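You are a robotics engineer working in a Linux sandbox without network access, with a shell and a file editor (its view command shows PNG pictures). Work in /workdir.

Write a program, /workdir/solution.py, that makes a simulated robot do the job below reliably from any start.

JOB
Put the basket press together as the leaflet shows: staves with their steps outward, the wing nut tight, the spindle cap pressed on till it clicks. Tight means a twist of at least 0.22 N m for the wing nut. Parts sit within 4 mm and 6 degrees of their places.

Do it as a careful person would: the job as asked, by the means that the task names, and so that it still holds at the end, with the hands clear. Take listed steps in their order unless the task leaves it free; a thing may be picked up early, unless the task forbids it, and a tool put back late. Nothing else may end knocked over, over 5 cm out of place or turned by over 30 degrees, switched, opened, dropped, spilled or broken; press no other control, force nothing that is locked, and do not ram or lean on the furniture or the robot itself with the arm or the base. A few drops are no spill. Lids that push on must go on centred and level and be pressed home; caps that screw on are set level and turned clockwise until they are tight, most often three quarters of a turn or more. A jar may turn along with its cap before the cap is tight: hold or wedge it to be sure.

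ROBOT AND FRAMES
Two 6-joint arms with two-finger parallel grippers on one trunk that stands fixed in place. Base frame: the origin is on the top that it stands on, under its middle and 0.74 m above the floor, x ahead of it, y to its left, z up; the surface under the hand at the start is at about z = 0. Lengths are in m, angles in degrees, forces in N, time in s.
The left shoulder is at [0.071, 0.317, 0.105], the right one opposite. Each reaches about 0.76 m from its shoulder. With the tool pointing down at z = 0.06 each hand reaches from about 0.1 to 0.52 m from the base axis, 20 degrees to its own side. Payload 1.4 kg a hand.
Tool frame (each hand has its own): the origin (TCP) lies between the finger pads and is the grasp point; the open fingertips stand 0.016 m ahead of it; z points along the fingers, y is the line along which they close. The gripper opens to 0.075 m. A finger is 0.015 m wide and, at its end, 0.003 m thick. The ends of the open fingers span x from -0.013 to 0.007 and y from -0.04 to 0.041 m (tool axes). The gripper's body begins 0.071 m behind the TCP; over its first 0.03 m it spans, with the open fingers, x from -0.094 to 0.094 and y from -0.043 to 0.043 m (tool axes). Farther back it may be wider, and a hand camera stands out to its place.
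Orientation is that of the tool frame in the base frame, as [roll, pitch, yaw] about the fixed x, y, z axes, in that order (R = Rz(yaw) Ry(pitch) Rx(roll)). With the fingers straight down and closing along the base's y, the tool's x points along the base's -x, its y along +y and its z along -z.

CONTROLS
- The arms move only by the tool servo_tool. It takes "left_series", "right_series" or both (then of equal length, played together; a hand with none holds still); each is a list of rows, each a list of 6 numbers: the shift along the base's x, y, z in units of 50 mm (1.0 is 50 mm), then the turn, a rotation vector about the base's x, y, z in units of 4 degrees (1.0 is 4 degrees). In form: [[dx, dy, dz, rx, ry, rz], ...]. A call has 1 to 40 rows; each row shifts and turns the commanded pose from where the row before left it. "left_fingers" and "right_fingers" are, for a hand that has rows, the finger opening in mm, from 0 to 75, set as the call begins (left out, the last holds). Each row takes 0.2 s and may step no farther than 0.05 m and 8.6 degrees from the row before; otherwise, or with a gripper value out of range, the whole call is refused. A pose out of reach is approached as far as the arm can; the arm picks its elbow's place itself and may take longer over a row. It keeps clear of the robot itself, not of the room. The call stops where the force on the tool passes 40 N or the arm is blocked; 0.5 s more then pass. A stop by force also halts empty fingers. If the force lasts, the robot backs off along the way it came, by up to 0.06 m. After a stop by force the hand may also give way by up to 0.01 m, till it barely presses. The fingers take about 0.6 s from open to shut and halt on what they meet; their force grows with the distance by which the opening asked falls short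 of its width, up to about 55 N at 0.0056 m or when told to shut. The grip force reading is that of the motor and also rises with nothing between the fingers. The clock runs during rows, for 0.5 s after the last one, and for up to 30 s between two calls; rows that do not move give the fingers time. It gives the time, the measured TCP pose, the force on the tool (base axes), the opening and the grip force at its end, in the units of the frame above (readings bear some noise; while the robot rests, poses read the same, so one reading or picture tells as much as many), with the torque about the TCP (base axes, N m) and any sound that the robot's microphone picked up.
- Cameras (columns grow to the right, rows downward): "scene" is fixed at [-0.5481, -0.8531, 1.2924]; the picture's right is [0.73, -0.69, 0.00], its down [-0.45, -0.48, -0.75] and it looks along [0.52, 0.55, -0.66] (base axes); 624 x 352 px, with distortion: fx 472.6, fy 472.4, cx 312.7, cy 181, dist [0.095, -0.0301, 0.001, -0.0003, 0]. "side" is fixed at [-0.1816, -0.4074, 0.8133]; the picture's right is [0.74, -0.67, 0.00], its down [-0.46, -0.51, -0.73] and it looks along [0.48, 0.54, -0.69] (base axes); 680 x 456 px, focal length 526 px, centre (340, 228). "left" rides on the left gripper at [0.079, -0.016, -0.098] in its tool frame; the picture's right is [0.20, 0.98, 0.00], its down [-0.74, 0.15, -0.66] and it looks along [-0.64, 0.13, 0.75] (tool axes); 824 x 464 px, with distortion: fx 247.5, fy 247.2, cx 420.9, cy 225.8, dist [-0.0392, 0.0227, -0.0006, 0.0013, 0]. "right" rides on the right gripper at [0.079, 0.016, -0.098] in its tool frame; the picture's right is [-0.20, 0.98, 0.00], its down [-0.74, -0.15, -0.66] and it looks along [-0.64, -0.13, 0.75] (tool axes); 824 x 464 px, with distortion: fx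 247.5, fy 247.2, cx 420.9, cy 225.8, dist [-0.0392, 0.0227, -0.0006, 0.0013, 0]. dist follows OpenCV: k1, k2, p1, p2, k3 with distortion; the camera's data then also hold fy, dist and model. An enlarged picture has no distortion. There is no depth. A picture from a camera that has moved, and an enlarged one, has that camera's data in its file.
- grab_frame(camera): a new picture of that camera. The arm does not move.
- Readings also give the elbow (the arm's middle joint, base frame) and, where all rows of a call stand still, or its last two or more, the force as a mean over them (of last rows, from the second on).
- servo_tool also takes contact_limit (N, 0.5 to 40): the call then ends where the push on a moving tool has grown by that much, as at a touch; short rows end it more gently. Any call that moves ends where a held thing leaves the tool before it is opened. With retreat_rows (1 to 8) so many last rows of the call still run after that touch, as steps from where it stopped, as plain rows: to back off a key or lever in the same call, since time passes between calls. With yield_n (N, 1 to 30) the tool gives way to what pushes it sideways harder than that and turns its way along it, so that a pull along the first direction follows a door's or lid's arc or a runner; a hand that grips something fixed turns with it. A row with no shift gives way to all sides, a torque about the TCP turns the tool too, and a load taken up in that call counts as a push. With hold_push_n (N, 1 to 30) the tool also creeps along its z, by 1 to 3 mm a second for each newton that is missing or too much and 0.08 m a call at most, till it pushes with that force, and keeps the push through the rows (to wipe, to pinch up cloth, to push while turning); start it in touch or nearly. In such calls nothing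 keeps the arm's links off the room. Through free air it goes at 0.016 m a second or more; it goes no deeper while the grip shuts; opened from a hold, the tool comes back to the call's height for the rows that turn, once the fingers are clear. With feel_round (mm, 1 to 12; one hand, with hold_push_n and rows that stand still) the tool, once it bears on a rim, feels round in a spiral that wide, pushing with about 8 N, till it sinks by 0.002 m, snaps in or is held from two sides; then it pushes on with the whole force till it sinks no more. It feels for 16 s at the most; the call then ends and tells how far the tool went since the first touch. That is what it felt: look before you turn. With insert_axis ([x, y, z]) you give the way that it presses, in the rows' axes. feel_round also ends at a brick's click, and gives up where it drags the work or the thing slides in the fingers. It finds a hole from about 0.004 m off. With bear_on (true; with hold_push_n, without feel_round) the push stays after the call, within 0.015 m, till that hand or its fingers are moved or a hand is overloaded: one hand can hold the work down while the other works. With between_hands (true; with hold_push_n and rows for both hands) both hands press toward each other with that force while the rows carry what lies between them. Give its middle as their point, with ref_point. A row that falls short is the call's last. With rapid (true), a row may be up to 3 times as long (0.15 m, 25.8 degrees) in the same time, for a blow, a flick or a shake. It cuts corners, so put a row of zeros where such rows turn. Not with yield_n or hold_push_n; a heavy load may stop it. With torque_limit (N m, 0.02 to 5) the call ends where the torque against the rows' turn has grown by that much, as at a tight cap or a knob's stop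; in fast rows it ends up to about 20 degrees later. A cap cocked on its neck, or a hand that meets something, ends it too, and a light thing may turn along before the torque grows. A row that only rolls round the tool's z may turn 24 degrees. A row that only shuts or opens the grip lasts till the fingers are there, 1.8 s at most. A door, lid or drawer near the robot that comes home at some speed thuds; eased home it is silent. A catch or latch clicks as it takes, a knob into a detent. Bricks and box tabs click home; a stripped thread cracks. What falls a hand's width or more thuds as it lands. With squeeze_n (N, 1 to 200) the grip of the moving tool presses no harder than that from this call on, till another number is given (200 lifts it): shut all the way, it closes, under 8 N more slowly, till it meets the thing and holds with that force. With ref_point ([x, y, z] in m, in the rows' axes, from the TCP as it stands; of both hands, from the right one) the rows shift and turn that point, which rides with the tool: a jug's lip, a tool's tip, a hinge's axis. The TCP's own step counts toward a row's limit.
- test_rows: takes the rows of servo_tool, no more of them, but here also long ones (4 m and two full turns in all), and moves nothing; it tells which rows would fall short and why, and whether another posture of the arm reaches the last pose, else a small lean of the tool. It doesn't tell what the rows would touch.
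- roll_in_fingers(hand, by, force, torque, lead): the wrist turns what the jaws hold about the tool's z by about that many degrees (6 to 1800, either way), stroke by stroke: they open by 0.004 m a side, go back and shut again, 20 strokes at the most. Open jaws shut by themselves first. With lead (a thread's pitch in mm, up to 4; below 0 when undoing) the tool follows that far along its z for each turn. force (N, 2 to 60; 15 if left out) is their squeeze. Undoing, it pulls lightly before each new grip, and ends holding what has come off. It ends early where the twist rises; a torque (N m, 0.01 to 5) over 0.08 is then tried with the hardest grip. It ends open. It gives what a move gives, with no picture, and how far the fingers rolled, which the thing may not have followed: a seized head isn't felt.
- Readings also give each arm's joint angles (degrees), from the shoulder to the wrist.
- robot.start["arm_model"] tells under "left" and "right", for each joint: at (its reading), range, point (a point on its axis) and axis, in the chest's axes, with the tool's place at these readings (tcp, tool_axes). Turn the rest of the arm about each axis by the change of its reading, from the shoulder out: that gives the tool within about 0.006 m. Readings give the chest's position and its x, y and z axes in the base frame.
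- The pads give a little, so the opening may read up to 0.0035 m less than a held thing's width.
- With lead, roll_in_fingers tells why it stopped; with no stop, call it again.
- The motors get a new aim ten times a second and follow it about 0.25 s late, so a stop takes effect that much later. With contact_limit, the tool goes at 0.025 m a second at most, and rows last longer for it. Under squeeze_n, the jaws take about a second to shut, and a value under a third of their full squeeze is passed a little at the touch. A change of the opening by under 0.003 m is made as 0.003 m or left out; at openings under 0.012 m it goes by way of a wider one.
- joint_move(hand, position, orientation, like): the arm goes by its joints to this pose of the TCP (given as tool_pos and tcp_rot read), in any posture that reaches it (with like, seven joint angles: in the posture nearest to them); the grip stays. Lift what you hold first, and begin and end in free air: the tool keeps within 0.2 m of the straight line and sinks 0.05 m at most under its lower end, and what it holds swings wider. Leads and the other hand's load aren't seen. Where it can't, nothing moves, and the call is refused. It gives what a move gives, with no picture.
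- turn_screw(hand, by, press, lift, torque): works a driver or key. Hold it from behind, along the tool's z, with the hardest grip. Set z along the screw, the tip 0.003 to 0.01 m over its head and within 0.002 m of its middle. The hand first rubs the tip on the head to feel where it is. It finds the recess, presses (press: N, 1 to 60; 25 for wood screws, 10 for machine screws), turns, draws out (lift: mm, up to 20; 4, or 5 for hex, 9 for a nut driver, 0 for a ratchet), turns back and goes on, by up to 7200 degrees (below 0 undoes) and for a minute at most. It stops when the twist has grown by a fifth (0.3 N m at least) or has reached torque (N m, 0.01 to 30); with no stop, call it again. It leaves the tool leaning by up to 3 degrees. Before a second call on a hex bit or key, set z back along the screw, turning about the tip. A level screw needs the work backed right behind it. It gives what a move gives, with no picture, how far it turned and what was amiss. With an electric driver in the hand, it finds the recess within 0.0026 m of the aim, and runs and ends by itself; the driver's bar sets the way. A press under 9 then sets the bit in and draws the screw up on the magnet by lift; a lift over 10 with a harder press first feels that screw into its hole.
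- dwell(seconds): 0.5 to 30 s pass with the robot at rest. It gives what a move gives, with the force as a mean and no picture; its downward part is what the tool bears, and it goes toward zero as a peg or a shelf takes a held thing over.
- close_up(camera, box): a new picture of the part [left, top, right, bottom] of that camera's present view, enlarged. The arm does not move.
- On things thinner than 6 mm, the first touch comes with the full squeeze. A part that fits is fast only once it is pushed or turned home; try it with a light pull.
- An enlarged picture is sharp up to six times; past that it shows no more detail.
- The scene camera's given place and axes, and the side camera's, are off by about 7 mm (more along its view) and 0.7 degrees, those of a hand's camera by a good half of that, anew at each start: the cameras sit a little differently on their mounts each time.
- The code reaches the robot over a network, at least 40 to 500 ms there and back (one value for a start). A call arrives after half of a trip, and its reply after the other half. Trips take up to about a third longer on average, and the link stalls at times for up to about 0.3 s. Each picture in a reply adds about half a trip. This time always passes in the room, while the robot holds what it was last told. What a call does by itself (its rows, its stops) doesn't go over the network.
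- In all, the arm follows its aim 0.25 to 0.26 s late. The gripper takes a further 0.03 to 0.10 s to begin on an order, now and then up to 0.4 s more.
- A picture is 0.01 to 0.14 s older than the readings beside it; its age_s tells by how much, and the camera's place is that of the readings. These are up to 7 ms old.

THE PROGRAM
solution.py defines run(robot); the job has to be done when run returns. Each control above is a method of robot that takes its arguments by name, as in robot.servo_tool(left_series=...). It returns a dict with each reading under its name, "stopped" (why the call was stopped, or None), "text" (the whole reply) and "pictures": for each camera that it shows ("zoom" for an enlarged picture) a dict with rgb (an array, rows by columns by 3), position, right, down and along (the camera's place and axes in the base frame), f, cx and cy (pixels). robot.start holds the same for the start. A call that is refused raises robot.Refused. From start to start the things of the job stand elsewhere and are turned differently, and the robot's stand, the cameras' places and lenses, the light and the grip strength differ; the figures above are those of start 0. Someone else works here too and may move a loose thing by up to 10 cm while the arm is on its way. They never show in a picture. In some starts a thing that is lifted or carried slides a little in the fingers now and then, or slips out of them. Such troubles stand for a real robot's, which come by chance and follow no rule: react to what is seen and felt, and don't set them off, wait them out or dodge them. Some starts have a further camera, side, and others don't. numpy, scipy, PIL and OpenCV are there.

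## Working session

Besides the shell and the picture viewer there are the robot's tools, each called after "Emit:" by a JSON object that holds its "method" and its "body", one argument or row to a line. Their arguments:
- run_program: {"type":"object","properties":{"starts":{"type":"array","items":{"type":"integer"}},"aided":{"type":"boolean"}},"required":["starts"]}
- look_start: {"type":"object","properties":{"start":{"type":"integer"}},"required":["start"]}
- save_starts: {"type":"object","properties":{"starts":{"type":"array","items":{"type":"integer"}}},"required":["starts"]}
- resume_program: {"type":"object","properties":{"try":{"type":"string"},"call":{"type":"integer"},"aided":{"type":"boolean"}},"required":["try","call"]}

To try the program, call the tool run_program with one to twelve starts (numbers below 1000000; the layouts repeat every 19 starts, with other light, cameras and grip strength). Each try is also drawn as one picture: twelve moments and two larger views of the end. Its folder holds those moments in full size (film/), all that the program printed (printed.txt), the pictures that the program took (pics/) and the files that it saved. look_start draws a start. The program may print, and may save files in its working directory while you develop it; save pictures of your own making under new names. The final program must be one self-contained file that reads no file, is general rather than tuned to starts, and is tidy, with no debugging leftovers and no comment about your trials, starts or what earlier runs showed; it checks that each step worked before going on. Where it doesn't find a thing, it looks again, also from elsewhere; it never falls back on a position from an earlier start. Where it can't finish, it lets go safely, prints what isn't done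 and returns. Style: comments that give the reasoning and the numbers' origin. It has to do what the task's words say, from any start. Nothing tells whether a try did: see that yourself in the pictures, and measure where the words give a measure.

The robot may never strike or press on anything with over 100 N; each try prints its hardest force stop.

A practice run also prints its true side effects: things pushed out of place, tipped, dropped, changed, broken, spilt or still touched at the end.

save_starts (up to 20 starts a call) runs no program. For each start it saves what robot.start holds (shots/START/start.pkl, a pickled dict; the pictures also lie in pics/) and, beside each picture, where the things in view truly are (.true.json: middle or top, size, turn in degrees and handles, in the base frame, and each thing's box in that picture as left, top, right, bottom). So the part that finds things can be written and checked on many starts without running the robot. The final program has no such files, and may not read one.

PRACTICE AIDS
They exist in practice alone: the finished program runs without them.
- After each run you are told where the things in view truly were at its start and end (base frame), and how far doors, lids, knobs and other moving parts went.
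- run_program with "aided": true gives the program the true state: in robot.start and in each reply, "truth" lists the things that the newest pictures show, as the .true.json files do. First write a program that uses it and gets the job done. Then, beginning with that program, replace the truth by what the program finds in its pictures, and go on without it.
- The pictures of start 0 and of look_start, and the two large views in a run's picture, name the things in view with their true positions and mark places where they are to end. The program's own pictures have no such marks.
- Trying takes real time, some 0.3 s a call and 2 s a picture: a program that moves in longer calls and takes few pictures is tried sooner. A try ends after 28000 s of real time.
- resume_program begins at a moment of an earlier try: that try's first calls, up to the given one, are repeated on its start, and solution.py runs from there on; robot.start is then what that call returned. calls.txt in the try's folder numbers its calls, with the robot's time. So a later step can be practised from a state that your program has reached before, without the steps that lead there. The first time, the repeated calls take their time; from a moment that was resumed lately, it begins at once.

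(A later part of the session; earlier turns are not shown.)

Emit:
{"method": "run_program", "body": {
  "starts": [95,96,97,98,99,102,104,106,107,108,111,112],
  "aided": true
}}

```text
start 95: the program ran to its end; ended at 2364 s after 1109 calls; force stops 0; side effects: none; picture: runs/041_start95/film.png
truly, at the start (base frame, m): drain plate middle [0.245, -0.156, 0.011], turned -74.0 degrees; beech stave middle [0.415, 0.46, 0.053], turned 80.0 degrees; beech stave middle [0.405, 0.399, 0.053], turned 80.0 degrees; beech stave middle [0.394, 0.337, 0.053], turned 80.0 degrees; beech stave middle [0.384, 0.276, 0.053], turned 80.0 degrees; beech stave middle [0.491, 0.447, 0.053], turned -100.0 degrees; beech stave middle [0.48, 0.386, 0.053], turned -100.0 degrees; beech stave middle [0.47, 0.325, 0.053], turned -100.0 degrees; beech stave middle [0.46, 0.264, 0.053], turned -100.0 degrees; wide hoop middle [0.225, 0.007, 0.007], turned -78.0 degrees; narrow hoop middle [0.404, -0.023, 0.007], turned -82.0 degrees; press plate middle [0.478, -0.221, 0.044], turned -120.0 degrees; thrust collar middle [0.322, 0.299, 0.005], turned -67.0 degrees; wing nut middle [0.24, 0.42, 0.013], turned -96.0 degrees; spindle cap middle [0.337, 0.44, 0.011], turned -69.0 degrees; tea light middle [0.41, -0.59, 0.028], turned 114.0 degrees
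truly, at the end (base frame, m): drain plate middle [0.35, 0.15, 0.047], turned 88.0 degrees; beech stave middle [0.313, 0.187, 0.083], turned 45.0 degrees; beech stave middle [0.35, 0.202, 0.084], turned -1.0 degrees; beech stave middle [0.401, 0.15, 0.084], turned -90.0 degrees; beech stave middle [0.386, 0.186, 0.084], turned -45.0 degrees; beech stave middle [0.35, 0.098, 0.083], turned -180.0 degrees; beech stave middle [0.297, 0.15, 0.083], turned 90.0 degrees; beech stave middle [0.387, 0.113, 0.084], turned -135.0 degrees; beech stave middle [0.313, 0.113, 0.083], turned 135.0 degrees; wide hoop middle [0.349, 0.149, 0.075], turned -90.0 degrees; narrow hoop middle [0.348, 0.149, 0.111], turned -89.0 degrees; press plate middle [0.35, 0.15, 0.102], turned -31.0 degrees; thrust collar middle [0.35, 0.149, 0.151], turned 166.0 degrees; wing nut middle [0.35, 0.15, 0.168], turned 147.0 degrees; spindle cap middle [0.35, 0.15, 0.189], turned -166.0 degrees; tea light middle [0.31, -0.59, 0.028], turned 153.0 degrees
                                                                                                                                                                                                                                                                                                                                                                                                                                                                                                                                                                                                                                                                                                                                                                                                                                                                                                                                                                                                                                                                                                                                                                                                                                                                                                                                                                                                                  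                                                                                                                                                                                                                                                                                                                                                                                                                                                                                                                                                                                                                                                                                                                                                                                                                                                                                                                                                                                                                                                                        2364s cpu 240 ['542:fingers did not close on the thrust collar: ', '598:wing nut slipped in the fingers']

start 96: the program ran to its end; ended at 2204 s after 818 calls; force stops 0; side effects: none; picture: runs/041_start96/film.png
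truly, at the start (base frame, m): drain plate middle [0.246, -0.188, 0.011], turned -89.0 degrees; beech stave middle [0.335, 0.559, 0.053], turned 84.0 degrees; beech stave middle [0.329, 0.498, 0.053], turned 84.0 degrees; beech stave middle [0.322, 0.436, 0.053], turned 84.0 degrees; beech stave middle [0.316, 0.374, 0.053], turned 84.0 degrees; beech stave middle [0.412, 0.551, 0.053], turned -96.0 degrees; beech stave middle [0.405, 0.49, 0.053], turned -96.0 degrees; beech stave middle [0.399, 0.428, 0.053], turned -96.0 degrees; beech stave middle [0.392, 0.366, 0.053], turned -96.0 degrees; wide hoop middle [0.232, 0.025, 0.007], turned -110.0 degrees; narrow hoop middle [0.416, 0.005, 0.007], turned -111.0 degrees; press plate middle [0.387, -0.268, 0.044], turned -109.0 degrees; thrust collar middle [0.185, 0.211, 0.005], turned -54.0 degrees; wing nut middle [0.196, 0.33, 0.013], turned -121.0 degrees; spindle cap middle [0.132, 0.461, 0.011], turned -59.0 degrees; stave holder middle [0.364, 0.463, 0.01], turned -96.0 degrees
truly, at the end (base frame, m): drain plate middle [0.35, 0.15, 0.047], turned -39.0 degrees; beech stave middle [0.313, 0.187, 0.084], turned 45.0 degrees; beech stave middle [0.35, 0.202, 0.083], turned 0.0 degrees; beech stave middle [0.387, 0.187, 0.083], turned -45.0 degrees; beech stave middle [0.402, 0.15, 0.084], turned -90.0 degrees; beech stave middle [0.387, 0.114, 0.084], turned -135.0 degrees; beech stave middle [0.298, 0.15, 0.084], turned 90.0 degrees; beech stave middle [0.35, 0.099, 0.084], turned 180.0 degrees; beech stave middle [0.314, 0.114, 0.084], turned 135.0 degrees; wide hoop middle [0.35, 0.15, 0.075], turned -90.0 degrees; narrow hoop middle [0.35, 0.151, 0.111], turned -90.0 degrees; press plate middle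 [0.37, 0.049, 0.026], turned -32.0 degrees; thrust collar middle [0.185, 0.211, 0.005], turned -54.0 degrees; wing nut middle [0.196, 0.33, 0.013], turned -121.0 degrees; spindle cap middle [0.132, 0.461, 0.011], turned -59.0 degrees; stave holder middle [0.364, 0.463, 0.01], turned -96.0 degrees
                                                                                                                                                                                                                                                                                                                                                                                                                                                                                                                                                                                                                                                                                                                                                                                                                                                                                                                                                                                                                                                                                                                                                                                                                                                                                                                                                                                                                                                                                                                                                                                                                                                                                                                                                                                                                                                                                                                                                                                                                                                                                                                                                                                     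                           2204s cpu 533 ['215:stave slipped in the fingers', '564:press plate is not where it was', '591:press plate slipped in the fingers', '608:and can take the press plate to its seat', '626:and can take the press plate to its seat', '642:and can take the press plate to its seat', '660:and can take the press plate to its seat', '678:and can take the press plate to its seat']

start 97: the program ran to its end; ended at 2290 s after 1121 calls; force stops 0; side effects: none; picture: runs/041_start97/film.png
truly, at the start (base frame, m): drain plate middle [0.245, -0.253, 0.011], turned -66.0 degrees; beech stave middle [0.391, 0.466, 0.053], turned 89.0 degrees; beech stave middle [0.39, 0.404, 0.053], turned 89.0 degrees; beech stave middle [0.388, 0.342, 0.053], turned 89.0 degrees; beech stave middle [0.387, 0.28, 0.053], turned 89.0 degrees; beech stave middle [0.468, 0.464, 0.053], turned -91.0 degrees; beech stave middle [0.466, 0.402, 0.053], turned -91.0 degrees; beech stave middle [0.465, 0.34, 0.053], turned -91.0 degrees; beech stave middle [0.463, 0.278, 0.053], turned -91.0 degrees; wide hoop middle [0.192, -0.017, 0.007], turned -60.0 degrees; narrow hoop middle [0.417, -0.025, 0.007], turned -91.0 degrees; press plate middle [0.428, -0.22, 0.044], turned -115.0 degrees; thrust collar middle [0.221, 0.23, 0.005], turned -115.0 degrees; wing nut middle [0.234, 0.402, 0.013], turned -65.0 degrees; spindle cap middle [0.263, 0.532, 0.011], turned -104.0 degrees; tea light middle [0.41, -0.59, 0.028], turned 114.0 degrees
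truly, at the end (base frame, m): drain plate middle [0.35, 0.15, 0.047], turned 21.0 degrees; beech stave middle [0.35, 0.202, 0.083], turned 0.0 degrees; beech stave middle [0.313, 0.187, 0.083], turned 45.0 degrees; beech stave middle [0.402, 0.15, 0.084], turned -90.0 degrees; beech stave middle [0.313, 0.113, 0.084], turned 135.0 degrees; beech stave middle [0.35, 0.098, 0.084], turned -179.0 degrees; beech stave middle [0.298, 0.15, 0.083], turned 90.0 degrees; beech stave middle [0.386, 0.114, 0.084], turned -135.0 degrees; beech stave middle [0.387, 0.187, 0.084], turned -45.0 degrees; wide hoop middle [0.349, 0.151, 0.075], turned -90.0 degrees; narrow hoop middle [0.349, 0.151, 0.111], turned -90.0 degrees; press plate middle [0.35, 0.15, 0.102], turned -24.0 degrees; thrust collar middle [0.35, 0.15, 0.151], turned -92.0 degrees; wing nut middle [0.35, 0.15, 0.168], turned 128.0 degrees; spindle cap middle [0.35, 0.15, 0.189], turned 104.0 degrees; stave holder middle [0.427, 0.372, 0.01], turned -91.0 degrees
                                                                                                                                                                                                                                                                                                                                                                                                                                                                                                                                                                                                                                                                                                                                                                                                                                                                                                                                                                                                                                                                                                                                                                                                                                                                                                                                                                                                                  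                                                                                                                                                                                                                                                                                                                                                                                                                                                                                                                                                                                                                                                                                                                                                                                                                                                                                                                                                                                                                                                                                                               2290s cpu 249 ['137:fingers did not close on the drain plate: so']

start 98: the program ran to its end; ended at 2487 s after 1173 calls; force stops 0; side effects: none; picture: runs/041_start98/film.png
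truly, at the start (base frame, m): drain plate middle [0.21, -0.143, 0.011], turned -97.0 degrees; beech stave middle [0.387, 0.44, 0.053], turned 104.0 degrees; beech stave middle [0.402, 0.38, 0.053], turned 104.0 degrees; beech stave middle [0.417, 0.32, 0.053], turned 104.0 degrees; beech stave middle [0.432, 0.26, 0.053], turned 104.0 degrees; beech stave middle [0.462, 0.459, 0.053], turned -76.0 degrees; beech stave middle [0.477, 0.398, 0.053], turned -76.0 degrees; beech stave middle [0.491, 0.338, 0.053], turned -76.0 degrees; beech stave middle [0.506, 0.278, 0.053], turned -76.0 degrees; wide hoop middle [0.216, 0.024, 0.007], turned -68.0 degrees; narrow hoop middle [0.483, -0.076, 0.007], turned -103.0 degrees; press plate middle [0.422, -0.238, 0.044], turned -100.0 degrees; thrust collar middle [0.236, 0.326, 0.005], turned -106.0 degrees; wing nut middle [0.146, 0.322, 0.013], turned -86.0 degrees; spindle cap middle [0.164, 0.401, 0.011], turned -79.0 degrees; tea light middle [0.41, -0.59, 0.028], turned 114.0 degrees
truly, at the end (base frame, m): drain plate middle [0.35, 0.15, 0.047], turned -38.0 degrees; beech stave middle [0.387, 0.187, 0.083], turned -45.0 degrees; beech stave middle [0.402, 0.15, 0.084], turned -90.0 degrees; beech stave middle [0.35, 0.099, 0.084], turned -180.0 degrees; beech stave middle [0.298, 0.15, 0.084], turned 90.0 degrees; beech stave middle [0.386, 0.114, 0.084], turned -135.0 degrees; beech stave middle [0.313, 0.114, 0.084], turned 135.0 degrees; beech stave middle [0.313, 0.187, 0.083], turned 45.0 degrees; beech stave middle [0.35, 0.203, 0.083], turned 0.0 degrees; wide hoop middle [0.35, 0.151, 0.075], turned -90.0 degrees; narrow hoop middle [0.35, 0.151, 0.111], turned -90.0 degrees; press plate middle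 [0.35, 0.15, 0.102], turned -74.0 degrees; thrust collar middle [0.35, 0.15, 0.151], turned 115.0 degrees; wing nut middle [0.35, 0.15, 0.169], turned -77.0 degrees; spindle cap middle [0.35, 0.15, 0.189], turned 110.0 degrees; tea light middle [0.31, -0.59, 0.028], turned 153.0 degrees
                                                                                                                                                                                                                                                                                                                                                                                                                                                                                                                                                                                                                                                                                                                                                                                                                                                                                                                                                                                                                                                                                                                                                                                                                                                                                                                                                                                                                                                                                                                                                                                                                                                                                                                                                                                                                                                                                                                                                                                                                                                                                                                                                                                               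                                                                                                                                                                                                                                                                                                                                                                                    2487s cpu 228 []

start 99: the program ran to its end; ended at 2380 s after 1107 calls; force stops 0; side effects: none; picture: runs/041_start99/film.png
truly, at the start (base frame, m): drain plate middle [0.281, -0.267, 0.011], turned -61.0 degrees; beech stave middle [0.378, 0.505, 0.053], turned 97.0 degrees; beech stave middle [0.385, 0.444, 0.053], turned 97.0 degrees; beech stave middle [0.393, 0.382, 0.053], turned 97.0 degrees; beech stave middle [0.401, 0.321, 0.053], turned 97.0 degrees; beech stave middle [0.454, 0.515, 0.053], turned -83.0 degrees; beech stave middle [0.462, 0.453, 0.053], turned -83.0 degrees; beech stave middle [0.469, 0.392, 0.053], turned -83.0 degrees; beech stave middle [0.477, 0.33, 0.053], turned -83.0 degrees; wide hoop middle [0.217, 0.047, 0.007], turned -74.0 degrees; narrow hoop middle [0.408, -0.018, 0.007], turned -57.0 degrees; press plate middle [0.454, -0.232, 0.044], turned -80.0 degrees; thrust collar middle [0.272, 0.365, 0.005], turned -55.0 degrees; wing nut middle [0.158, 0.354, 0.013], turned -108.0 degrees; spindle cap middle [0.303, 0.432, 0.011], turned -81.0 degrees; tea light middle [0.41, -0.59, 0.028], turned 114.0 degrees
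truly, at the end (base frame, m): drain plate middle [0.35, 0.15, 0.047], turned 13.0 degrees; beech stave middle [0.402, 0.15, 0.084], turned -90.0 degrees; beech stave middle [0.35, 0.203, 0.083], turned 0.0 degrees; beech stave middle [0.298, 0.15, 0.083], turned 90.0 degrees; beech stave middle [0.35, 0.099, 0.084], turned -180.0 degrees; beech stave middle [0.386, 0.114, 0.084], turned -135.0 degrees; beech stave middle [0.313, 0.114, 0.084], turned 135.0 degrees; beech stave middle [0.313, 0.187, 0.083], turned 45.0 degrees; beech stave middle [0.387, 0.187, 0.083], turned -45.0 degrees; wide hoop middle [0.35, 0.151, 0.075], turned -90.0 degrees; narrow hoop middle [0.35, 0.151, 0.111], turned 91.0 degrees; press plate middle [0.351, 0.15, 0.102], turned 15.0 degrees; thrust collar middle [0.35, 0.149, 0.151], turned -179.0 degrees; wing nut middle [0.35, 0.15, 0.168], turned 10.0 degrees; spindle cap middle [0.35, 0.15, 0.189], turned -46.0 degrees; stave holder middle [0.427, 0.418, 0.01], turned -83.0 degrees
                                                                                                                                                                                                                                                                                                                                                                                                                                                                                                                                                                                                                                                                                                                                                                                                                                                                                                                                                                                                                                                                                                                                                                                                                                                                                                                                                                                                                    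                                                                                                                                                                                                                                                                                                                                                                                                                                                                                                                                                                                                                                                                                                                                                                                                                                                                                                                                                                                                                                                                                                                               2380s cpu 217 ['157:left arm finds no free way']

start 102: the program ran to its end; ended at 1890 s after 695 calls; force stops 0; side effects: none; picture: runs/041_start102/film.png
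truly, at the start (base frame, m): drain plate middle [0.139, -0.143, 0.011], turned -100.0 degrees; beech stave middle [0.339, 0.455, 0.054], turned 89.0 degrees; beech stave middle [0.337, 0.393, 0.053], turned 89.0 degrees; beech stave middle [0.335, 0.331, 0.053], turned 89.0 degrees; beech stave middle [0.334, 0.269, 0.053], turned 89.0 degrees; beech stave middle [0.415, 0.454, 0.053], turned -91.0 degrees; beech stave middle [0.413, 0.392, 0.053], turned -91.0 degrees; beech stave middle [0.412, 0.33, 0.053], turned -91.0 degrees; beech stave middle [0.411, 0.268, 0.053], turned -91.0 degrees; wide hoop middle [0.24, 0.003, 0.007], turned -94.0 degrees; narrow hoop middle [0.412, -0.01, 0.007], turned -101.0 degrees; press plate middle [0.357, -0.239, 0.044], turned -92.0 degrees; thrust collar middle [0.122, 0.225, 0.005], turned -50.0 degrees; wing nut middle [0.152, 0.293, 0.013], turned -92.0 degrees; tea light middle [0.41, -0.59, 0.028], turned 114.0 degrees; tea light middle [0.36, -0.59, 0.028], turned -122.0 degrees
truly, at the end (base frame, m): drain plate middle [0.35, 0.15, 0.047], turned 73.0 degrees; beech stave middle [0.339, 0.455, 0.054], turned 89.0 degrees; beech stave middle [0.337, 0.393, 0.053], turned 89.0 degrees; beech stave middle [0.402, 0.15, 0.084], turned -90.0 degrees; beech stave middle [0.332, 0.263, 0.058], turned 89.0 degrees; beech stave middle [0.415, 0.454, 0.053], turned -91.0 degrees; beech stave middle [0.413, 0.392, 0.053], turned -91.0 degrees; beech stave middle [0.313, 0.112, 0.083], turned 135.0 degrees; beech stave middle [0.411, 0.268, 0.053], turned -91.0 degrees; wide hoop middle [0.24, 0.003, 0.007], turned -94.0 degrees; narrow hoop middle [0.412, -0.01, 0.007], turned -101.0 degrees; press plate middle [0.357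, -0.239, 0.044], turned -92.0 degrees; thrust collar middle [0.122, 0.225, 0.005], turned -50.0 degrees; wing nut middle [0.152, 0.293, 0.013], turned -92.0 degrees; spindle cap middle [0.375, 0.528, 0.011], turned -52.0 degrees; stave holder middle [0.374, 0.362, 0.01], turned -91.0 degrees
truly, parts that move: pink glass lantern strap turns from -128 (shut) to 128 (open) degrees: 124.2 at the start, 124.2 to 124.2 on the way, 124.2 at the end
                                                                                                                                                                                                                                                                                                                                                                                                                                                                                                                                                                                                                                                                                                                                                                                                                                                                                                                                                                                                                                                                                                                                                                                                                                                                                                                                                                                                                                                                                                                                                                                                                                                                                                                                                                                                                                                                                                                                                                                                                           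                                                                                                                                                                                                                                                                                                                                                                                                                                                                                   1890s cpu 720 ['232:stave slipped in the fingers', '693:stave is nowhere to be seen']

start 104: the program ran to its end; ended at 2900 s after 1157 calls; force stops 0; side effects: none; picture: runs/041_start104/film.png
truly, at the start (base frame, m): drain plate middle [0.356, -0.211, 0.011], turned -92.0 degrees; beech stave middle [0.31, 0.557, 0.053], turned 90.0 degrees; beech stave middle [0.31, 0.495, 0.053], turned 90.0 degrees; beech stave middle [0.31, 0.433, 0.053], turned 90.0 degrees; beech stave middle [0.31, 0.371, 0.053], turned 90.0 degrees; beech stave middle [0.387, 0.557, 0.053], turned -90.0 degrees; beech stave middle [0.387, 0.495, 0.053], turned -90.0 degrees; beech stave middle [0.387, 0.433, 0.053], turned -90.0 degrees; beech stave middle [0.386, 0.371, 0.053], turned -90.0 degrees; wide hoop middle [0.198, 0.02, 0.007], turned -76.0 degrees; narrow hoop middle [0.425, -0.007, 0.007], turned -55.0 degrees; press plate middle [0.511, -0.208, 0.044], turned -86.0 degrees; thrust collar middle [0.198, 0.18, 0.005], turned -94.0 degrees; wing nut middle [0.186, 0.309, 0.013], turned -76.0 degrees; spindle cap middle [0.228, 0.477, 0.011], turned -93.0 degrees; stave holder middle [0.348, 0.464, 0.01], turned -90.0 degrees
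truly, at the end (base frame, m): drain plate middle [0.35, 0.151, 0.047], turned 4.0 degrees; beech stave middle [0.35, 0.202, 0.084], turned 0.0 degrees; beech stave middle [0.402, 0.15, 0.084], turned -90.0 degrees; beech stave middle [0.387, 0.186, 0.084], turned -45.0 degrees; beech stave middle [0.313, 0.187, 0.083], turned 45.0 degrees; beech stave middle [0.387, 0.113, 0.084], turned -135.0 degrees; beech stave middle [0.298, 0.15, 0.083], turned 90.0 degrees; beech stave middle [0.313, 0.113, 0.083], turned 135.0 degrees; beech stave middle [0.35, 0.098, 0.084], turned -180.0 degrees; wide hoop middle [0.35, 0.151, 0.075], turned -89.0 degrees; narrow hoop middle [0.35, 0.15, 0.111], turned -90.0 degrees; press plate middle [0.35, 0.151, 0.102], turned -74.0 degrees; thrust collar middle [0.35, 0.15, 0.151], turned -76.0 degrees; wing nut middle [0.35, 0.15, 0.168], turned -137.0 degrees; spindle cap middle [0.35, 0.15, 0.189], turned 167.0 degrees; stave holder middle [0.348, 0.464, 0.01], turned -90.0 degrees
                                                                                                                                                                                                                                                                                                                                                                                                                                                                                                                                                                                                                                                                                                                                                                                                                                                                                                                                                                                                                                                                                                                                                                                                                                                                                                                                                                                                                   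                                                                                                                                                                                                                                                                                                                                                                                                                                                                                                                                                                                                                                                                                                                                                                                                                                                                                                                                                                                                                                                                                                                                                                2899s cpu 233 []

start 106: the program ran to its end; ended at 2955 s after 1337 calls; force stops 0; side effects: none; picture: runs/041_start106/film.png
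truly, at the start (base frame, m): drain plate middle [0.193, -0.228, 0.011], turned -101.0 degrees; beech stave middle [0.399, 0.476, 0.053], turned 93.0 degrees; beech stave middle [0.402, 0.414, 0.053], turned 93.0 degrees; beech stave middle [0.405, 0.352, 0.053], turned 93.0 degrees; beech stave middle [0.408, 0.29, 0.053], turned 93.0 degrees; beech stave middle [0.476, 0.48, 0.053], turned -87.0 degrees; beech stave middle [0.478, 0.418, 0.053], turned -87.0 degrees; beech stave middle [0.481, 0.356, 0.053], turned -87.0 degrees; beech stave middle [0.484, 0.294, 0.053], turned -87.0 degrees; wide hoop middle [0.206, 0.0, 0.007], turned -111.0 degrees; narrow hoop middle [0.413, 0.001, 0.007], turned -82.0 degrees; press plate middle [0.405, -0.236, 0.044], turned -112.0 degrees; thrust collar middle [0.157, 0.258, 0.005], turned -110.0 degrees; wing nut middle [0.172, 0.408, 0.013], turned -108.0 degrees; spindle cap middle [0.244, 0.437, 0.011], turned -100.0 degrees; tea light middle [0.41, -0.59, 0.028], turned 114.0 degrees
truly, at the end (base frame, m): drain plate middle [0.35, 0.15, 0.047], turned 74.0 degrees; beech stave middle [0.35, 0.202, 0.084], turned 0.0 degrees; beech stave middle [0.386, 0.186, 0.084], turned -45.0 degrees; beech stave middle [0.313, 0.187, 0.084], turned 45.0 degrees; beech stave middle [0.298, 0.15, 0.083], turned 90.0 degrees; beech stave middle [0.35, 0.098, 0.083], turned 180.0 degrees; beech stave middle [0.313, 0.113, 0.083], turned 135.0 degrees; beech stave middle [0.387, 0.113, 0.084], turned -136.0 degrees; beech stave middle [0.402, 0.15, 0.084], turned -90.0 degrees; wide hoop middle [0.349, 0.15, 0.075], turned -90.0 degrees; narrow hoop middle [0.349, 0.149, 0.111], turned -90.0 degrees; press plate middle [0.35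, 0.15, 0.102], turned -18.0 degrees; thrust collar middle [0.349, 0.15, 0.151], turned -60.0 degrees; wing nut middle [0.35, 0.15, 0.168], turned 138.0 degrees; spindle cap middle [0.35, 0.15, 0.189], turned 142.0 degrees; tea light middle [0.31, -0.59, 0.028], turned 153.0 degrees
                                                                                                                                                                                                                                                                                                                                                                                                                                                                                                                                                                                                                                                                                                                                                                                                                                                                                                                                                                                                                                                                                                                                                                                                                                                                                                                                                                                                                                                                                                                                                                                                                                                                                                                                                                                                                                                                                                                                                                                                                                                                                                                                                                                                    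                                                                                                                                                                                                                                             2955s cpu 308 ['579:narrow hoop slipped in the fingers', '671:narrow hoop cannot be lined up', '797:right arm cannot get down to the thrust coll']

start 107: the simulator could not run this start; take another

start 108: the simulator could not run this start; take another

start 111: the program ran to its end; ended at 2228 s after 1065 calls; force stops 0; side effects: none; picture: runs/041_start111/film.png
truly, at the start (base frame, m): drain plate middle [0.237, -0.165, 0.011], turned -112.0 degrees; beech stave middle [0.403, 0.535, 0.053], turned 75.0 degrees; beech stave middle [0.387, 0.475, 0.053], turned 75.0 degrees; beech stave middle [0.371, 0.415, 0.053], turned 75.0 degrees; beech stave middle [0.355, 0.355, 0.053], turned 75.0 degrees; beech stave middle [0.477, 0.516, 0.053], turned -105.0 degrees; beech stave middle [0.461, 0.456, 0.053], turned -105.0 degrees; beech stave middle [0.445, 0.396, 0.053], turned -105.0 degrees; beech stave middle [0.43, 0.336, 0.053], turned -105.0 degrees; wide hoop middle [0.171, 0.014, 0.007], turned -116.0 degrees; narrow hoop middle [0.424, -0.016, 0.007], turned -91.0 degrees; press plate middle [0.466, -0.198, 0.044], turned -89.0 degrees; thrust collar middle [0.275, 0.33, 0.005], turned -117.0 degrees; wing nut middle [0.151, 0.315, 0.013], turned -59.0 degrees; spindle cap middle [0.215, 0.526, 0.011], turned -102.0 degrees; tea light middle [0.41, -0.59, 0.028], turned 114.0 degrees
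truly, at the end (base frame, m): drain plate middle [0.35, 0.15, 0.047], turned -50.0 degrees; beech stave middle [0.401, 0.15, 0.084], turned -90.0 degrees; beech stave middle [0.386, 0.186, 0.084], turned -45.0 degrees; beech stave middle [0.35, 0.202, 0.084], turned 0.0 degrees; beech stave middle [0.313, 0.187, 0.083], turned 45.0 degrees; beech stave middle [0.387, 0.114, 0.084], turned -135.0 degrees; beech stave middle [0.35, 0.098, 0.083], turned -180.0 degrees; beech stave middle [0.313, 0.113, 0.083], turned 135.0 degrees; beech stave middle [0.297, 0.15, 0.083], turned 90.0 degrees; wide hoop middle [0.349, 0.15, 0.075], turned -90.0 degrees; narrow hoop middle [0.349, 0.149, 0.111], turned -90.0 degrees; press plate middle [0.35, 0.15, 0.102], turned -74.0 degrees; thrust collar middle [0.35, 0.15, 0.151], turned -117.0 degrees; wing nut middle [0.35, 0.15, 0.169], turned 81.0 degrees; spindle cap middle [0.35, 0.15, 0.189], turned 70.0 degrees; tea light middle [0.31, -0.59, 0.028], turned 153.0 degrees
                                                                                                                                                                                                                                                                                                                                                                                                                                                                                                                                                                                                                                                                                                                                                                                                                                                                                                                                                                                                                                                                                                                                                                                                                                                                                                                                                                                                                      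                                                                                                                                                                                                                                                                                                                                                                                                                                                                                                                                                                                                                                                                                                                                                                                                                                                                                                                                                                                                                                                                                                                                                             2228s cpu 200 []

start 112: the program ran to its end; ended at 2391 s after 1136 calls; force stops 0; side effects: none; picture: runs/041_start112/film.png
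truly, at the start (base frame, m): drain plate middle [0.312, -0.225, 0.011], turned -94.0 degrees; beech stave middle [0.313, 0.491, 0.053], turned 108.0 degrees; beech stave middle [0.333, 0.432, 0.053], turned 108.0 degrees; beech stave middle [0.352, 0.373, 0.053], turned 108.0 degrees; beech stave middle [0.371, 0.314, 0.053], turned 108.0 degrees; beech stave middle [0.386, 0.515, 0.053], turned -72.0 degrees; beech stave middle [0.406, 0.456, 0.053], turned -72.0 degrees; beech stave middle [0.425, 0.397, 0.053], turned -72.0 degrees; beech stave middle [0.444, 0.338, 0.053], turned -72.0 degrees; wide hoop middle [0.174, -0.004, 0.007], turned -107.0 degrees; narrow hoop middle [0.418, -0.001, 0.007], turned -72.0 degrees; press plate middle [0.454, -0.246, 0.044], turned -90.0 degrees; thrust collar middle [0.143, 0.227, 0.005], turned -56.0 degrees; wing nut middle [0.25, 0.431, 0.013], turned -103.0 degrees; spindle cap middle [0.199, 0.503, 0.011], turned -98.0 degrees; stave holder middle [0.379, 0.415, 0.01], turned -72.0 degrees
truly, at the end (base frame, m): drain plate middle [0.35, 0.15, 0.047], turned -106.0 degrees; beech stave middle [0.35, 0.202, 0.084], turned 0.0 degrees; beech stave middle [0.313, 0.187, 0.083], turned 45.0 degrees; beech stave middle [0.313, 0.113, 0.083], turned 135.0 degrees; beech stave middle [0.297, 0.15, 0.083], turned 90.0 degrees; beech stave middle [0.387, 0.113, 0.084], turned -135.0 degrees; beech stave middle [0.35, 0.098, 0.083], turned -180.0 degrees; beech stave middle [0.402, 0.15, 0.084], turned -90.0 degrees; beech stave middle [0.387, 0.186, 0.084], turned -45.0 degrees; wide hoop middle [0.349, 0.15, 0.075], turned -89.0 degrees; narrow hoop middle [0.349, 0.15, 0.111], turned -89.0 degrees; press plate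 middle [0.351, 0.15, 0.102], turned -7.0 degrees; thrust collar middle [0.35, 0.15, 0.151], turned -104.0 degrees; wing nut middle [0.35, 0.15, 0.168], turned 129.0 degrees; spindle cap middle [0.35, 0.15, 0.189], turned -127.0 degrees; stave holder middle [0.379, 0.415, 0.01], turned -72.0 degrees
                                                                                                                                                                                                                                                                                                                                                                                                                                                                                                                                                                                                                                                                                                                                                                                                                                                                                                                                                                                                                                                                                                                                                                                                                                                                                                                                                                                                                                                                                                                                                                                                                                                                                                                                                                                                                                                                                                                                                                                                                                                                                                                                                                                   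                                                                                                                                                                                                                                                      2391s cpu 258 ['122:fingers did not close on the drain plate: so', '585:right arm cannot get down to the thrust coll', '628:wing nut is not where it was']
```

```bash
cd /workdir/runs; grep -n "" 041_start102/printed.txt | sed -n '/plan stave/,$p' | awk -F: '{print}' | tail -n 75 | cut -c1-200 | head -90
```

```text
140:   best of [(26, 88), (15, 89), (11, 89), (2, 87), (2, 88), (-1, 87), (-21, 91), (-73, 95), (-79, 96), (-80, 94), (-94, 89), (-95, 96)]
141:  rummage stave [ 326.79 -208.58   30.  ] 0.27 1395 [ 206.89 -149.78   17.36] 88
142:   best of [(19, 86), (15, 86), (-8, 87), (-98, 98), (-105, 99), (-115, 100), (-116, 100), (-118, 100), (-120, 101), (-135, 99), (-135, 98), (-138, 101)]
143:  rummage stave [ 500.   -208.58   30.  ] 0.26 1311 [ 512.23 -221.34   13.69] 86
144:   best of [(160, 90), (155, 90), (154, 91), (151, 91), (144, 90), (135, 92), (110, 91), (107, 92), (107, 92), (-94, 94), (-97, 94), (-99, 96)]
145:  rummage stave [ 100.   -208.58   30.  ] 0.36 1470 [ 221.12 -324.03   16.73] 90
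146:   best of [(128, 89), (79, 91), (-33, 89), (-168, 94), (-181, 94), (-189, 93)]
147:  closer 0.32 1908 [ 220.96 -325.1    19.11] 89
148:   best of [(177, 89), (122, 91), (117, 90), (101, 90), (100, 88), (77, 90), (74, 97), (72, 97), (71, 91), (57, 92), (44, 84), (40, 102)]
149:  rummage stave [ 326.79 -360.     30.  ] 0.38 1383 [ 439.55 -478.99   21.3 ] 89
150:   best of [(89, 89), (14, 92), (-27, 84), (-117, 89), (-213, 92), (-237, 85)]
151:  closer 0.3 1874 [ 439.62 -478.35   21.77] 89
152:   best of [(134, 91), (130, 91), (115, 90), (108, 91), (105, 90), (96, 91), (93, 84), (85, 88), (67, 92), (65, 90), (62, 97), (46, 92)]
153:  rummage stave [ 500. -360.   30.] 0.35 1374 [ 586.1  -478.96   19.6 ] 91
154:   best of [(77, 97), (58, 90), (22, 90), (-44, 93), (-77, 89), (-147, 91)]
155:  closer 0.29 2008 [ 585.83 -481.34   16.25] 97
156:   best of [(146, 91), (128, 89), (127, 91), (119, 92), (105, 87), (103, 89), (95, 90), (55, 94), (45, 96), (40, 99), (-2, 100), (-30, 83)]
157:  rummage stave [ 100. -360.   30.] 0.38 1110 [ 124.83 -483.07   15.28] 91
158:   best of [(47, 89), (45, 89), (-82, 97), (-82, 98), (-113, 91), (-192, 93)]
159:  closer 0.28 1646 [ 122.61 -485.02   14.23] 89
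160:  on press stave 0.23 556 [333.68 268.8    6.86]
161:  on press stave 0.23 556 [333.08 268.34   8.83]
162:  on press stave 0.19 506 [334.38 266.64   7.32]
163:   best of [(48, 92), (42, 90), (26, 91), (15, 91), (14, 89), (11, 89), (6, 90), (5, 90), (-2, 90), (-3, 90), (-3, 90), (-72, 95)]
164:  rummage stave [326.79 271.42  30.  ] 0.29 1172 [207.19 287.88  14.44] 92
165:   best of [(165, 85), (103, 35), (97, 35), (86, 36), (82, 89), (78, 90), (75, 85), (73, 90), (72, 88), (45, 87), (41, 87), (33, 87)]
166:  rummage stave [500.   271.42  30.  ] 0.38 1260 [559.07 229.11  21.  ] 85
167:   best of [(77, 77), (71, 91), (36, 85), (30, 97), (-24, 98), (-92, 79)]
168:  closer 0.32 1092 [568.6  229.2   16.91] 77
169:   best of [(197, 94), (183, 93), (180, 93), (155, 92), (149, 92), (138, 93), (116, 95), (31, 85), (28, 91), (24, 91), (7, 98), (-122, 95)]
170:  rummage stave [100.   271.42  30.  ] 0.43 1116 [ 51.25 168.75   5.  ] 94
171:   best of [(125, 92), (45, 97), (-7, 86), (-107, 76), (-107, 96), (-222, 90)]
172:  closer 0.37 1056 [ 50.98 168.62   4.09] 92
173:   best of [(68, 100), (65, 72), (12, 100), (-7, 85), (-13, 89), (-31, 99), (-37, 111), (-39, 112), (-46, 87), (-80, 82), (-80, 82), (-103, 111)]
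174:  rummage stave [326.79  31.42  30.  ] 0.32 1040 [477.15   1.63  13.22] 100
175:   best of [(40, 92), (21, 87), (18, 89), (13, 89), (6, 87), (6, 97), (2, 87), (-3, 87), (-51, 92), (-54, 91), (-59, 93), (-73, 87)]
176:  rummage stave [326.79 511.42  30.  ] 0.28 1293 [198.75 625.3   14.22] 92
177:  on press stave 0.19 468 [333.56 266.7    7.42]
178:  on press stave 0.35 528 [332.47 266.47   7.65]
179:  on press stave 0.23 556 [332.47 267.76   8.21]
180:   best of [(22, 95), (21, 96), (20, 96), (20, 96), (18, 95), (0, 95), (-30, 92), (-41, 85), (-54, 89), (-56, 92), (-118, 89), (-140, 90)]
181:  rummage stave [326.79 271.42  30.  ] 0.28 842 [194.56 384.65  -0.04] 95
182:   best of [(143, 91), (103, 90), (70, 90), (62, 85), (59, 104), (56, 90), (54, 87), (50, 88), (43, 101), (41, 82), (-21, 99), (-34, 102)]
183:  rummage stave [500.    31.42  30.  ] 0.35 1364 [511.98   0.34  14.78] 91
184:   best of [(-36, 90), (-68, 87), (-118, 101), (-213, 93), (-222, 93), (-269, 84)]
185:  closer 0.23 1564 [512.08  -0.62  16.5 ] 90
186:   best of [(56, 90), (52, 89), (49, 90), (27, 89), (24, 89), (10, 90), (10, 87), (6, 87), (6, 90), (-10, 87), (-13, 87), (-135, 101)]
187:  rummage stave [500.   511.42  30.  ] 0.29 1372 [509.83 400.06  13.35] 90
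188:solution.py:1805: RuntimeWarning: divide by zero encountered in divide
189:  u, v = picture["cx"] - 0.5 + picture["f"] * x / z, picture["cy"] - 0.5 + picture["f"] * y / z
190:   best of [(62, 86), (32, 98), (21, 102), (9, 87), (4, 87), (3, 88), (3, 87), (-4, 86), (-11, 87), (-42, 88), (-47, 88), (-58, 88)]
191:  rummage stave [100.    31.42  30.  ] 0.29 1389 [58.43 36.32 14.8 ] 86
192:   best of [(77, 89), (53, 89), (38, 86), (31, 89), (22, 101), (19, 101), (10, 90), (7, 89), (2, 90), (-9, 101), (-15, 76), (-18, 92)]
193:  rummage stave [100.   511.42  30.  ] 0.3 1437 [ 72.91 660.3   15.53] 89
194:   best of [(151, 91), (148, 89), (141, 88), (131, 90), (71, 90), (70, 92), (52, 87), (-23, 88), (-60, 94), (-68, 90), (-71, 89), (-84, 95)]
195:  rummage stave [ 326.79 -208.58   30.  ] 0.36 1370 [ 364.43 -127.05   20.36] 91
196:   best of [(80, 89), (58, 97), (13, 88), (-143, 99), (-145, 101), (-214, 80)]
197:  closer 0.29 1839 [ 363.77 -127.37   20.79] 89
198:   best of [(41, 92), (-4, 91), (-11, 84), (-13, 91), (-14, 93), (-19, 96), (-34, 93), (-84, 97), (-116, 94), (-117, 93), (-126, 93), (-130, 96)]
199:  rummage stave [ 500.   -208.58   30.  ] 0.28 1270 [ 371.88 -107.88   15.73] 92
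200:   best of [(101, 92), (90, 92), (85, 91), (85, 96), (77, 87), (71, 87), (66, 85), (65, 88), (54, 84), (47, 85), (-45, 79), (-75, 77)]
201:  rummage stave [ 100.   -208.58   30.  ] 0.32 1356 [ 217.6  -124.13   18.82] 92
202:   best of [(164, 92), (152, 99), (146, 96), (102, 88), (98, 91), (98, 90), (72, 90), (60, 89), (54, 101), (48, 102), (43, 102), (37, 82)]
203:  rummage stave [ 326.79 -360.     30.  ] 0.37 1350 [ 378.52 -518.39    5.73] 92
204:   best of [(175, 90), (-1, 92), (-26, 99), (-95, 88), (-164, 92), (-185, 91)]
205:  closer 0.35 1790 [ 379.6  -520.26   11.95] 90
206:   best of [(217, 92), (206, 90), (197, 93), (195, 90), (194, 89), (193, 93), (182, 88), (180, 91), (177, 90), (171, 89), (169, 89), (85, 97)]
207:  rummage stave [ 500. -360.   30.] 0.45 1102 [ 398.65 -491.49    2.17] 92
208:   best of [(215, 92), (191, 88), (131, 83), (114, 93), (106, 85), (32, 110)]
209:  closer 0.45 1102 [ 398.74 -491.97    0.32] 92
210:   best of [(106, 89), (103, 89), (101, 91), (99, 89), (96, 92), (95, 93), (86, 87), (72, 89), (59, 93), (42, 90), (30, 99), (23, 98)]
211:  rummage stave [ 100. -360.   30.] 0.33 1360 [ 219.47 -490.61    7.57] 89
212:  [693] TROUBLE the stave is nowhere to be seen
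213:Stopping, since the stave is nowhere to be seen. Not done: fitting the staves, fitting the wide hoop, fitting the narrow hoop, fitting the press plate, fitting the thrust collar, fitting the wing 
214:                                                                                                                                                                                                    
```

```bash
cd /workdir/runs; sed -n '/plan press plate/,$p' 041_start96/printed.txt | cut -c1-200 | head -50
```

```text
[560 1339s] plan press plate right lean 55 strain 0.6 drop 0 yaws 48 60  cpu 179
  inspect press plate 0.18 310 [-0.94  2.83  0.64 -1.2   0.79 -0.  ]
  [564] TROUBLE the press plate is not where it was
Beginning again, since the press plate is not where it was
saved pressplate 566
   best of [(690, 0), (689, 0), (689, 0), (689, 0), (689, 0), (688, 0), (688, 0), (687, 0), (687, 0), (686, 0), (686, 0), (684, 0)]
  rummage press plate [ 381.76 -270.91   30.  ] 0.62 1854 [ 397.59 -211.46   46.49] 0
   best of [(888, 0), (886, 0), (885, 0), (884, 0), (-149, 178), (-160, 178)]
  closer 0.6 2517 [ 397.52 -211.56   46.25] 0
[578 1380s] plan press plate right lean 55 strain 0.6 drop 0 yaws -21 52  cpu 196
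  inspect press plate 0.71 375 [-0.23 -0.37  0.01 -0.29 -0.47 -0.  ]
  gripped press plate 23.7 [ 0.39 -0.61 -0.67 -0.21 -0.01 -0.  ]
  [591] stopped: stopped in row 14 (right hand): the held thing left the tool; the commanded pose is now the measured one
  [591] text: heard: thud
  [591] TROUBLE the press plate slipped in the fingers
Beginning again, since the press plate slipped in the fingers
saved pressplate 594
   best of [(475, 109), (475, 109), (474, 109), (474, 109), (474, 109), (474, 109), (473, 109), (473, 109), (473, 109), (472, 109), (472, 109), (205, 110)]
  rummage press plate [359.46  21.44  30.  ] 0.61 1336 [365.12  45.55  26.68] 109
   best of [(539, 109), (539, 109), (537, 109), (537, 109), (-198, 78), (-212, 75)]
  closer 0.59 1590 [364.94  45.44  26.53] 109
  [608] TROUBLE no hand can take the press plate to its seat
Beginning again, since no hand can take the press plate to its seat
saved pressplate 610
   best of [(451, 109), (450, 109), (449, 109), (-110, 120), (-112, 100), (-113, 120), (-113, 120), (-121, 118), (-126, 122), (-130, 118), (-134, 117), (-135, 118)]
  rummage press plate [364.94  45.44  30.  ] 0.6 1293 [365.22  45.16  26.43] 109
   best of [(622, 109), (622, 109), (622, 109), (620, 109), (-186, 76), (-189, 75)]
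  closer 0.61 1748 [365.23  45.49  26.07] 109
  [626] TROUBLE no hand can take the press plate to its seat
Beginning again, since no hand can take the press plate to its seat
saved pressplate 628
   best of [(491, 109), (490, 109), (490, 109), (489, 109), (488, 109), (487, 108), (487, 109), (426, 109), (342, 109), (315, 109), (240, 110), (-162, 143)]
  rummage press plate [365.23  45.49  30.  ] 0.61 1372 [365.09  45.66  26.71] 109
   best of [(676, 109), (673, 109), (673, 109), (672, 109), (-255, 77), (-266, 84)]
  closer 0.62 1816 [365.05  45.81  26.64] 109
  [642] TROUBLE no hand can take the press plate to its seat
Beginning again, since no hand can take the press plate to its seat
saved pressplate 644
   best of [(345, 109), (343, 109), (27, 116), (26, 116), (26, 116), (22, 116), (-3, 116), (-8, 116), (-87, 115), (-100, 115), (-109, 115), (-198, 90)]
  rummage press plate [365.05  45.81  30.  ] 0.58 1048 [364.88  45.85  26.83] 109
   best of [(550, 109), (547, 109), (546, 109), (546, 109), (-166, 76), (-177, 78)]
  closer 0.61 1518 [364.94  45.6   26.71] 109
  [660] TROUBLE no hand can take the press plate to its seat
Beginning again, since no hand can take the press plate to its seat
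saved pressplate 662
   best of [(485, 109), (485, 109), (484, 109), (484, 109), (484, 109), (484, 109), (484, 109), (398, 109), (396, 109), (261, 109), (260, 109), (256, 109)]
  rummage press plate [364.94  45.6   30.  ] 0.6 1376 [365.07  45.13  26.12] 109
   best of [(665, 109), (665, 109), (665, 109), (665, 109), (-175, 76), (-224, 81)]
  closer 0.62 1786 [365.5   45.38  26.38] 109
  [678] TROUBLE no hand can take the press plate to its seat
```

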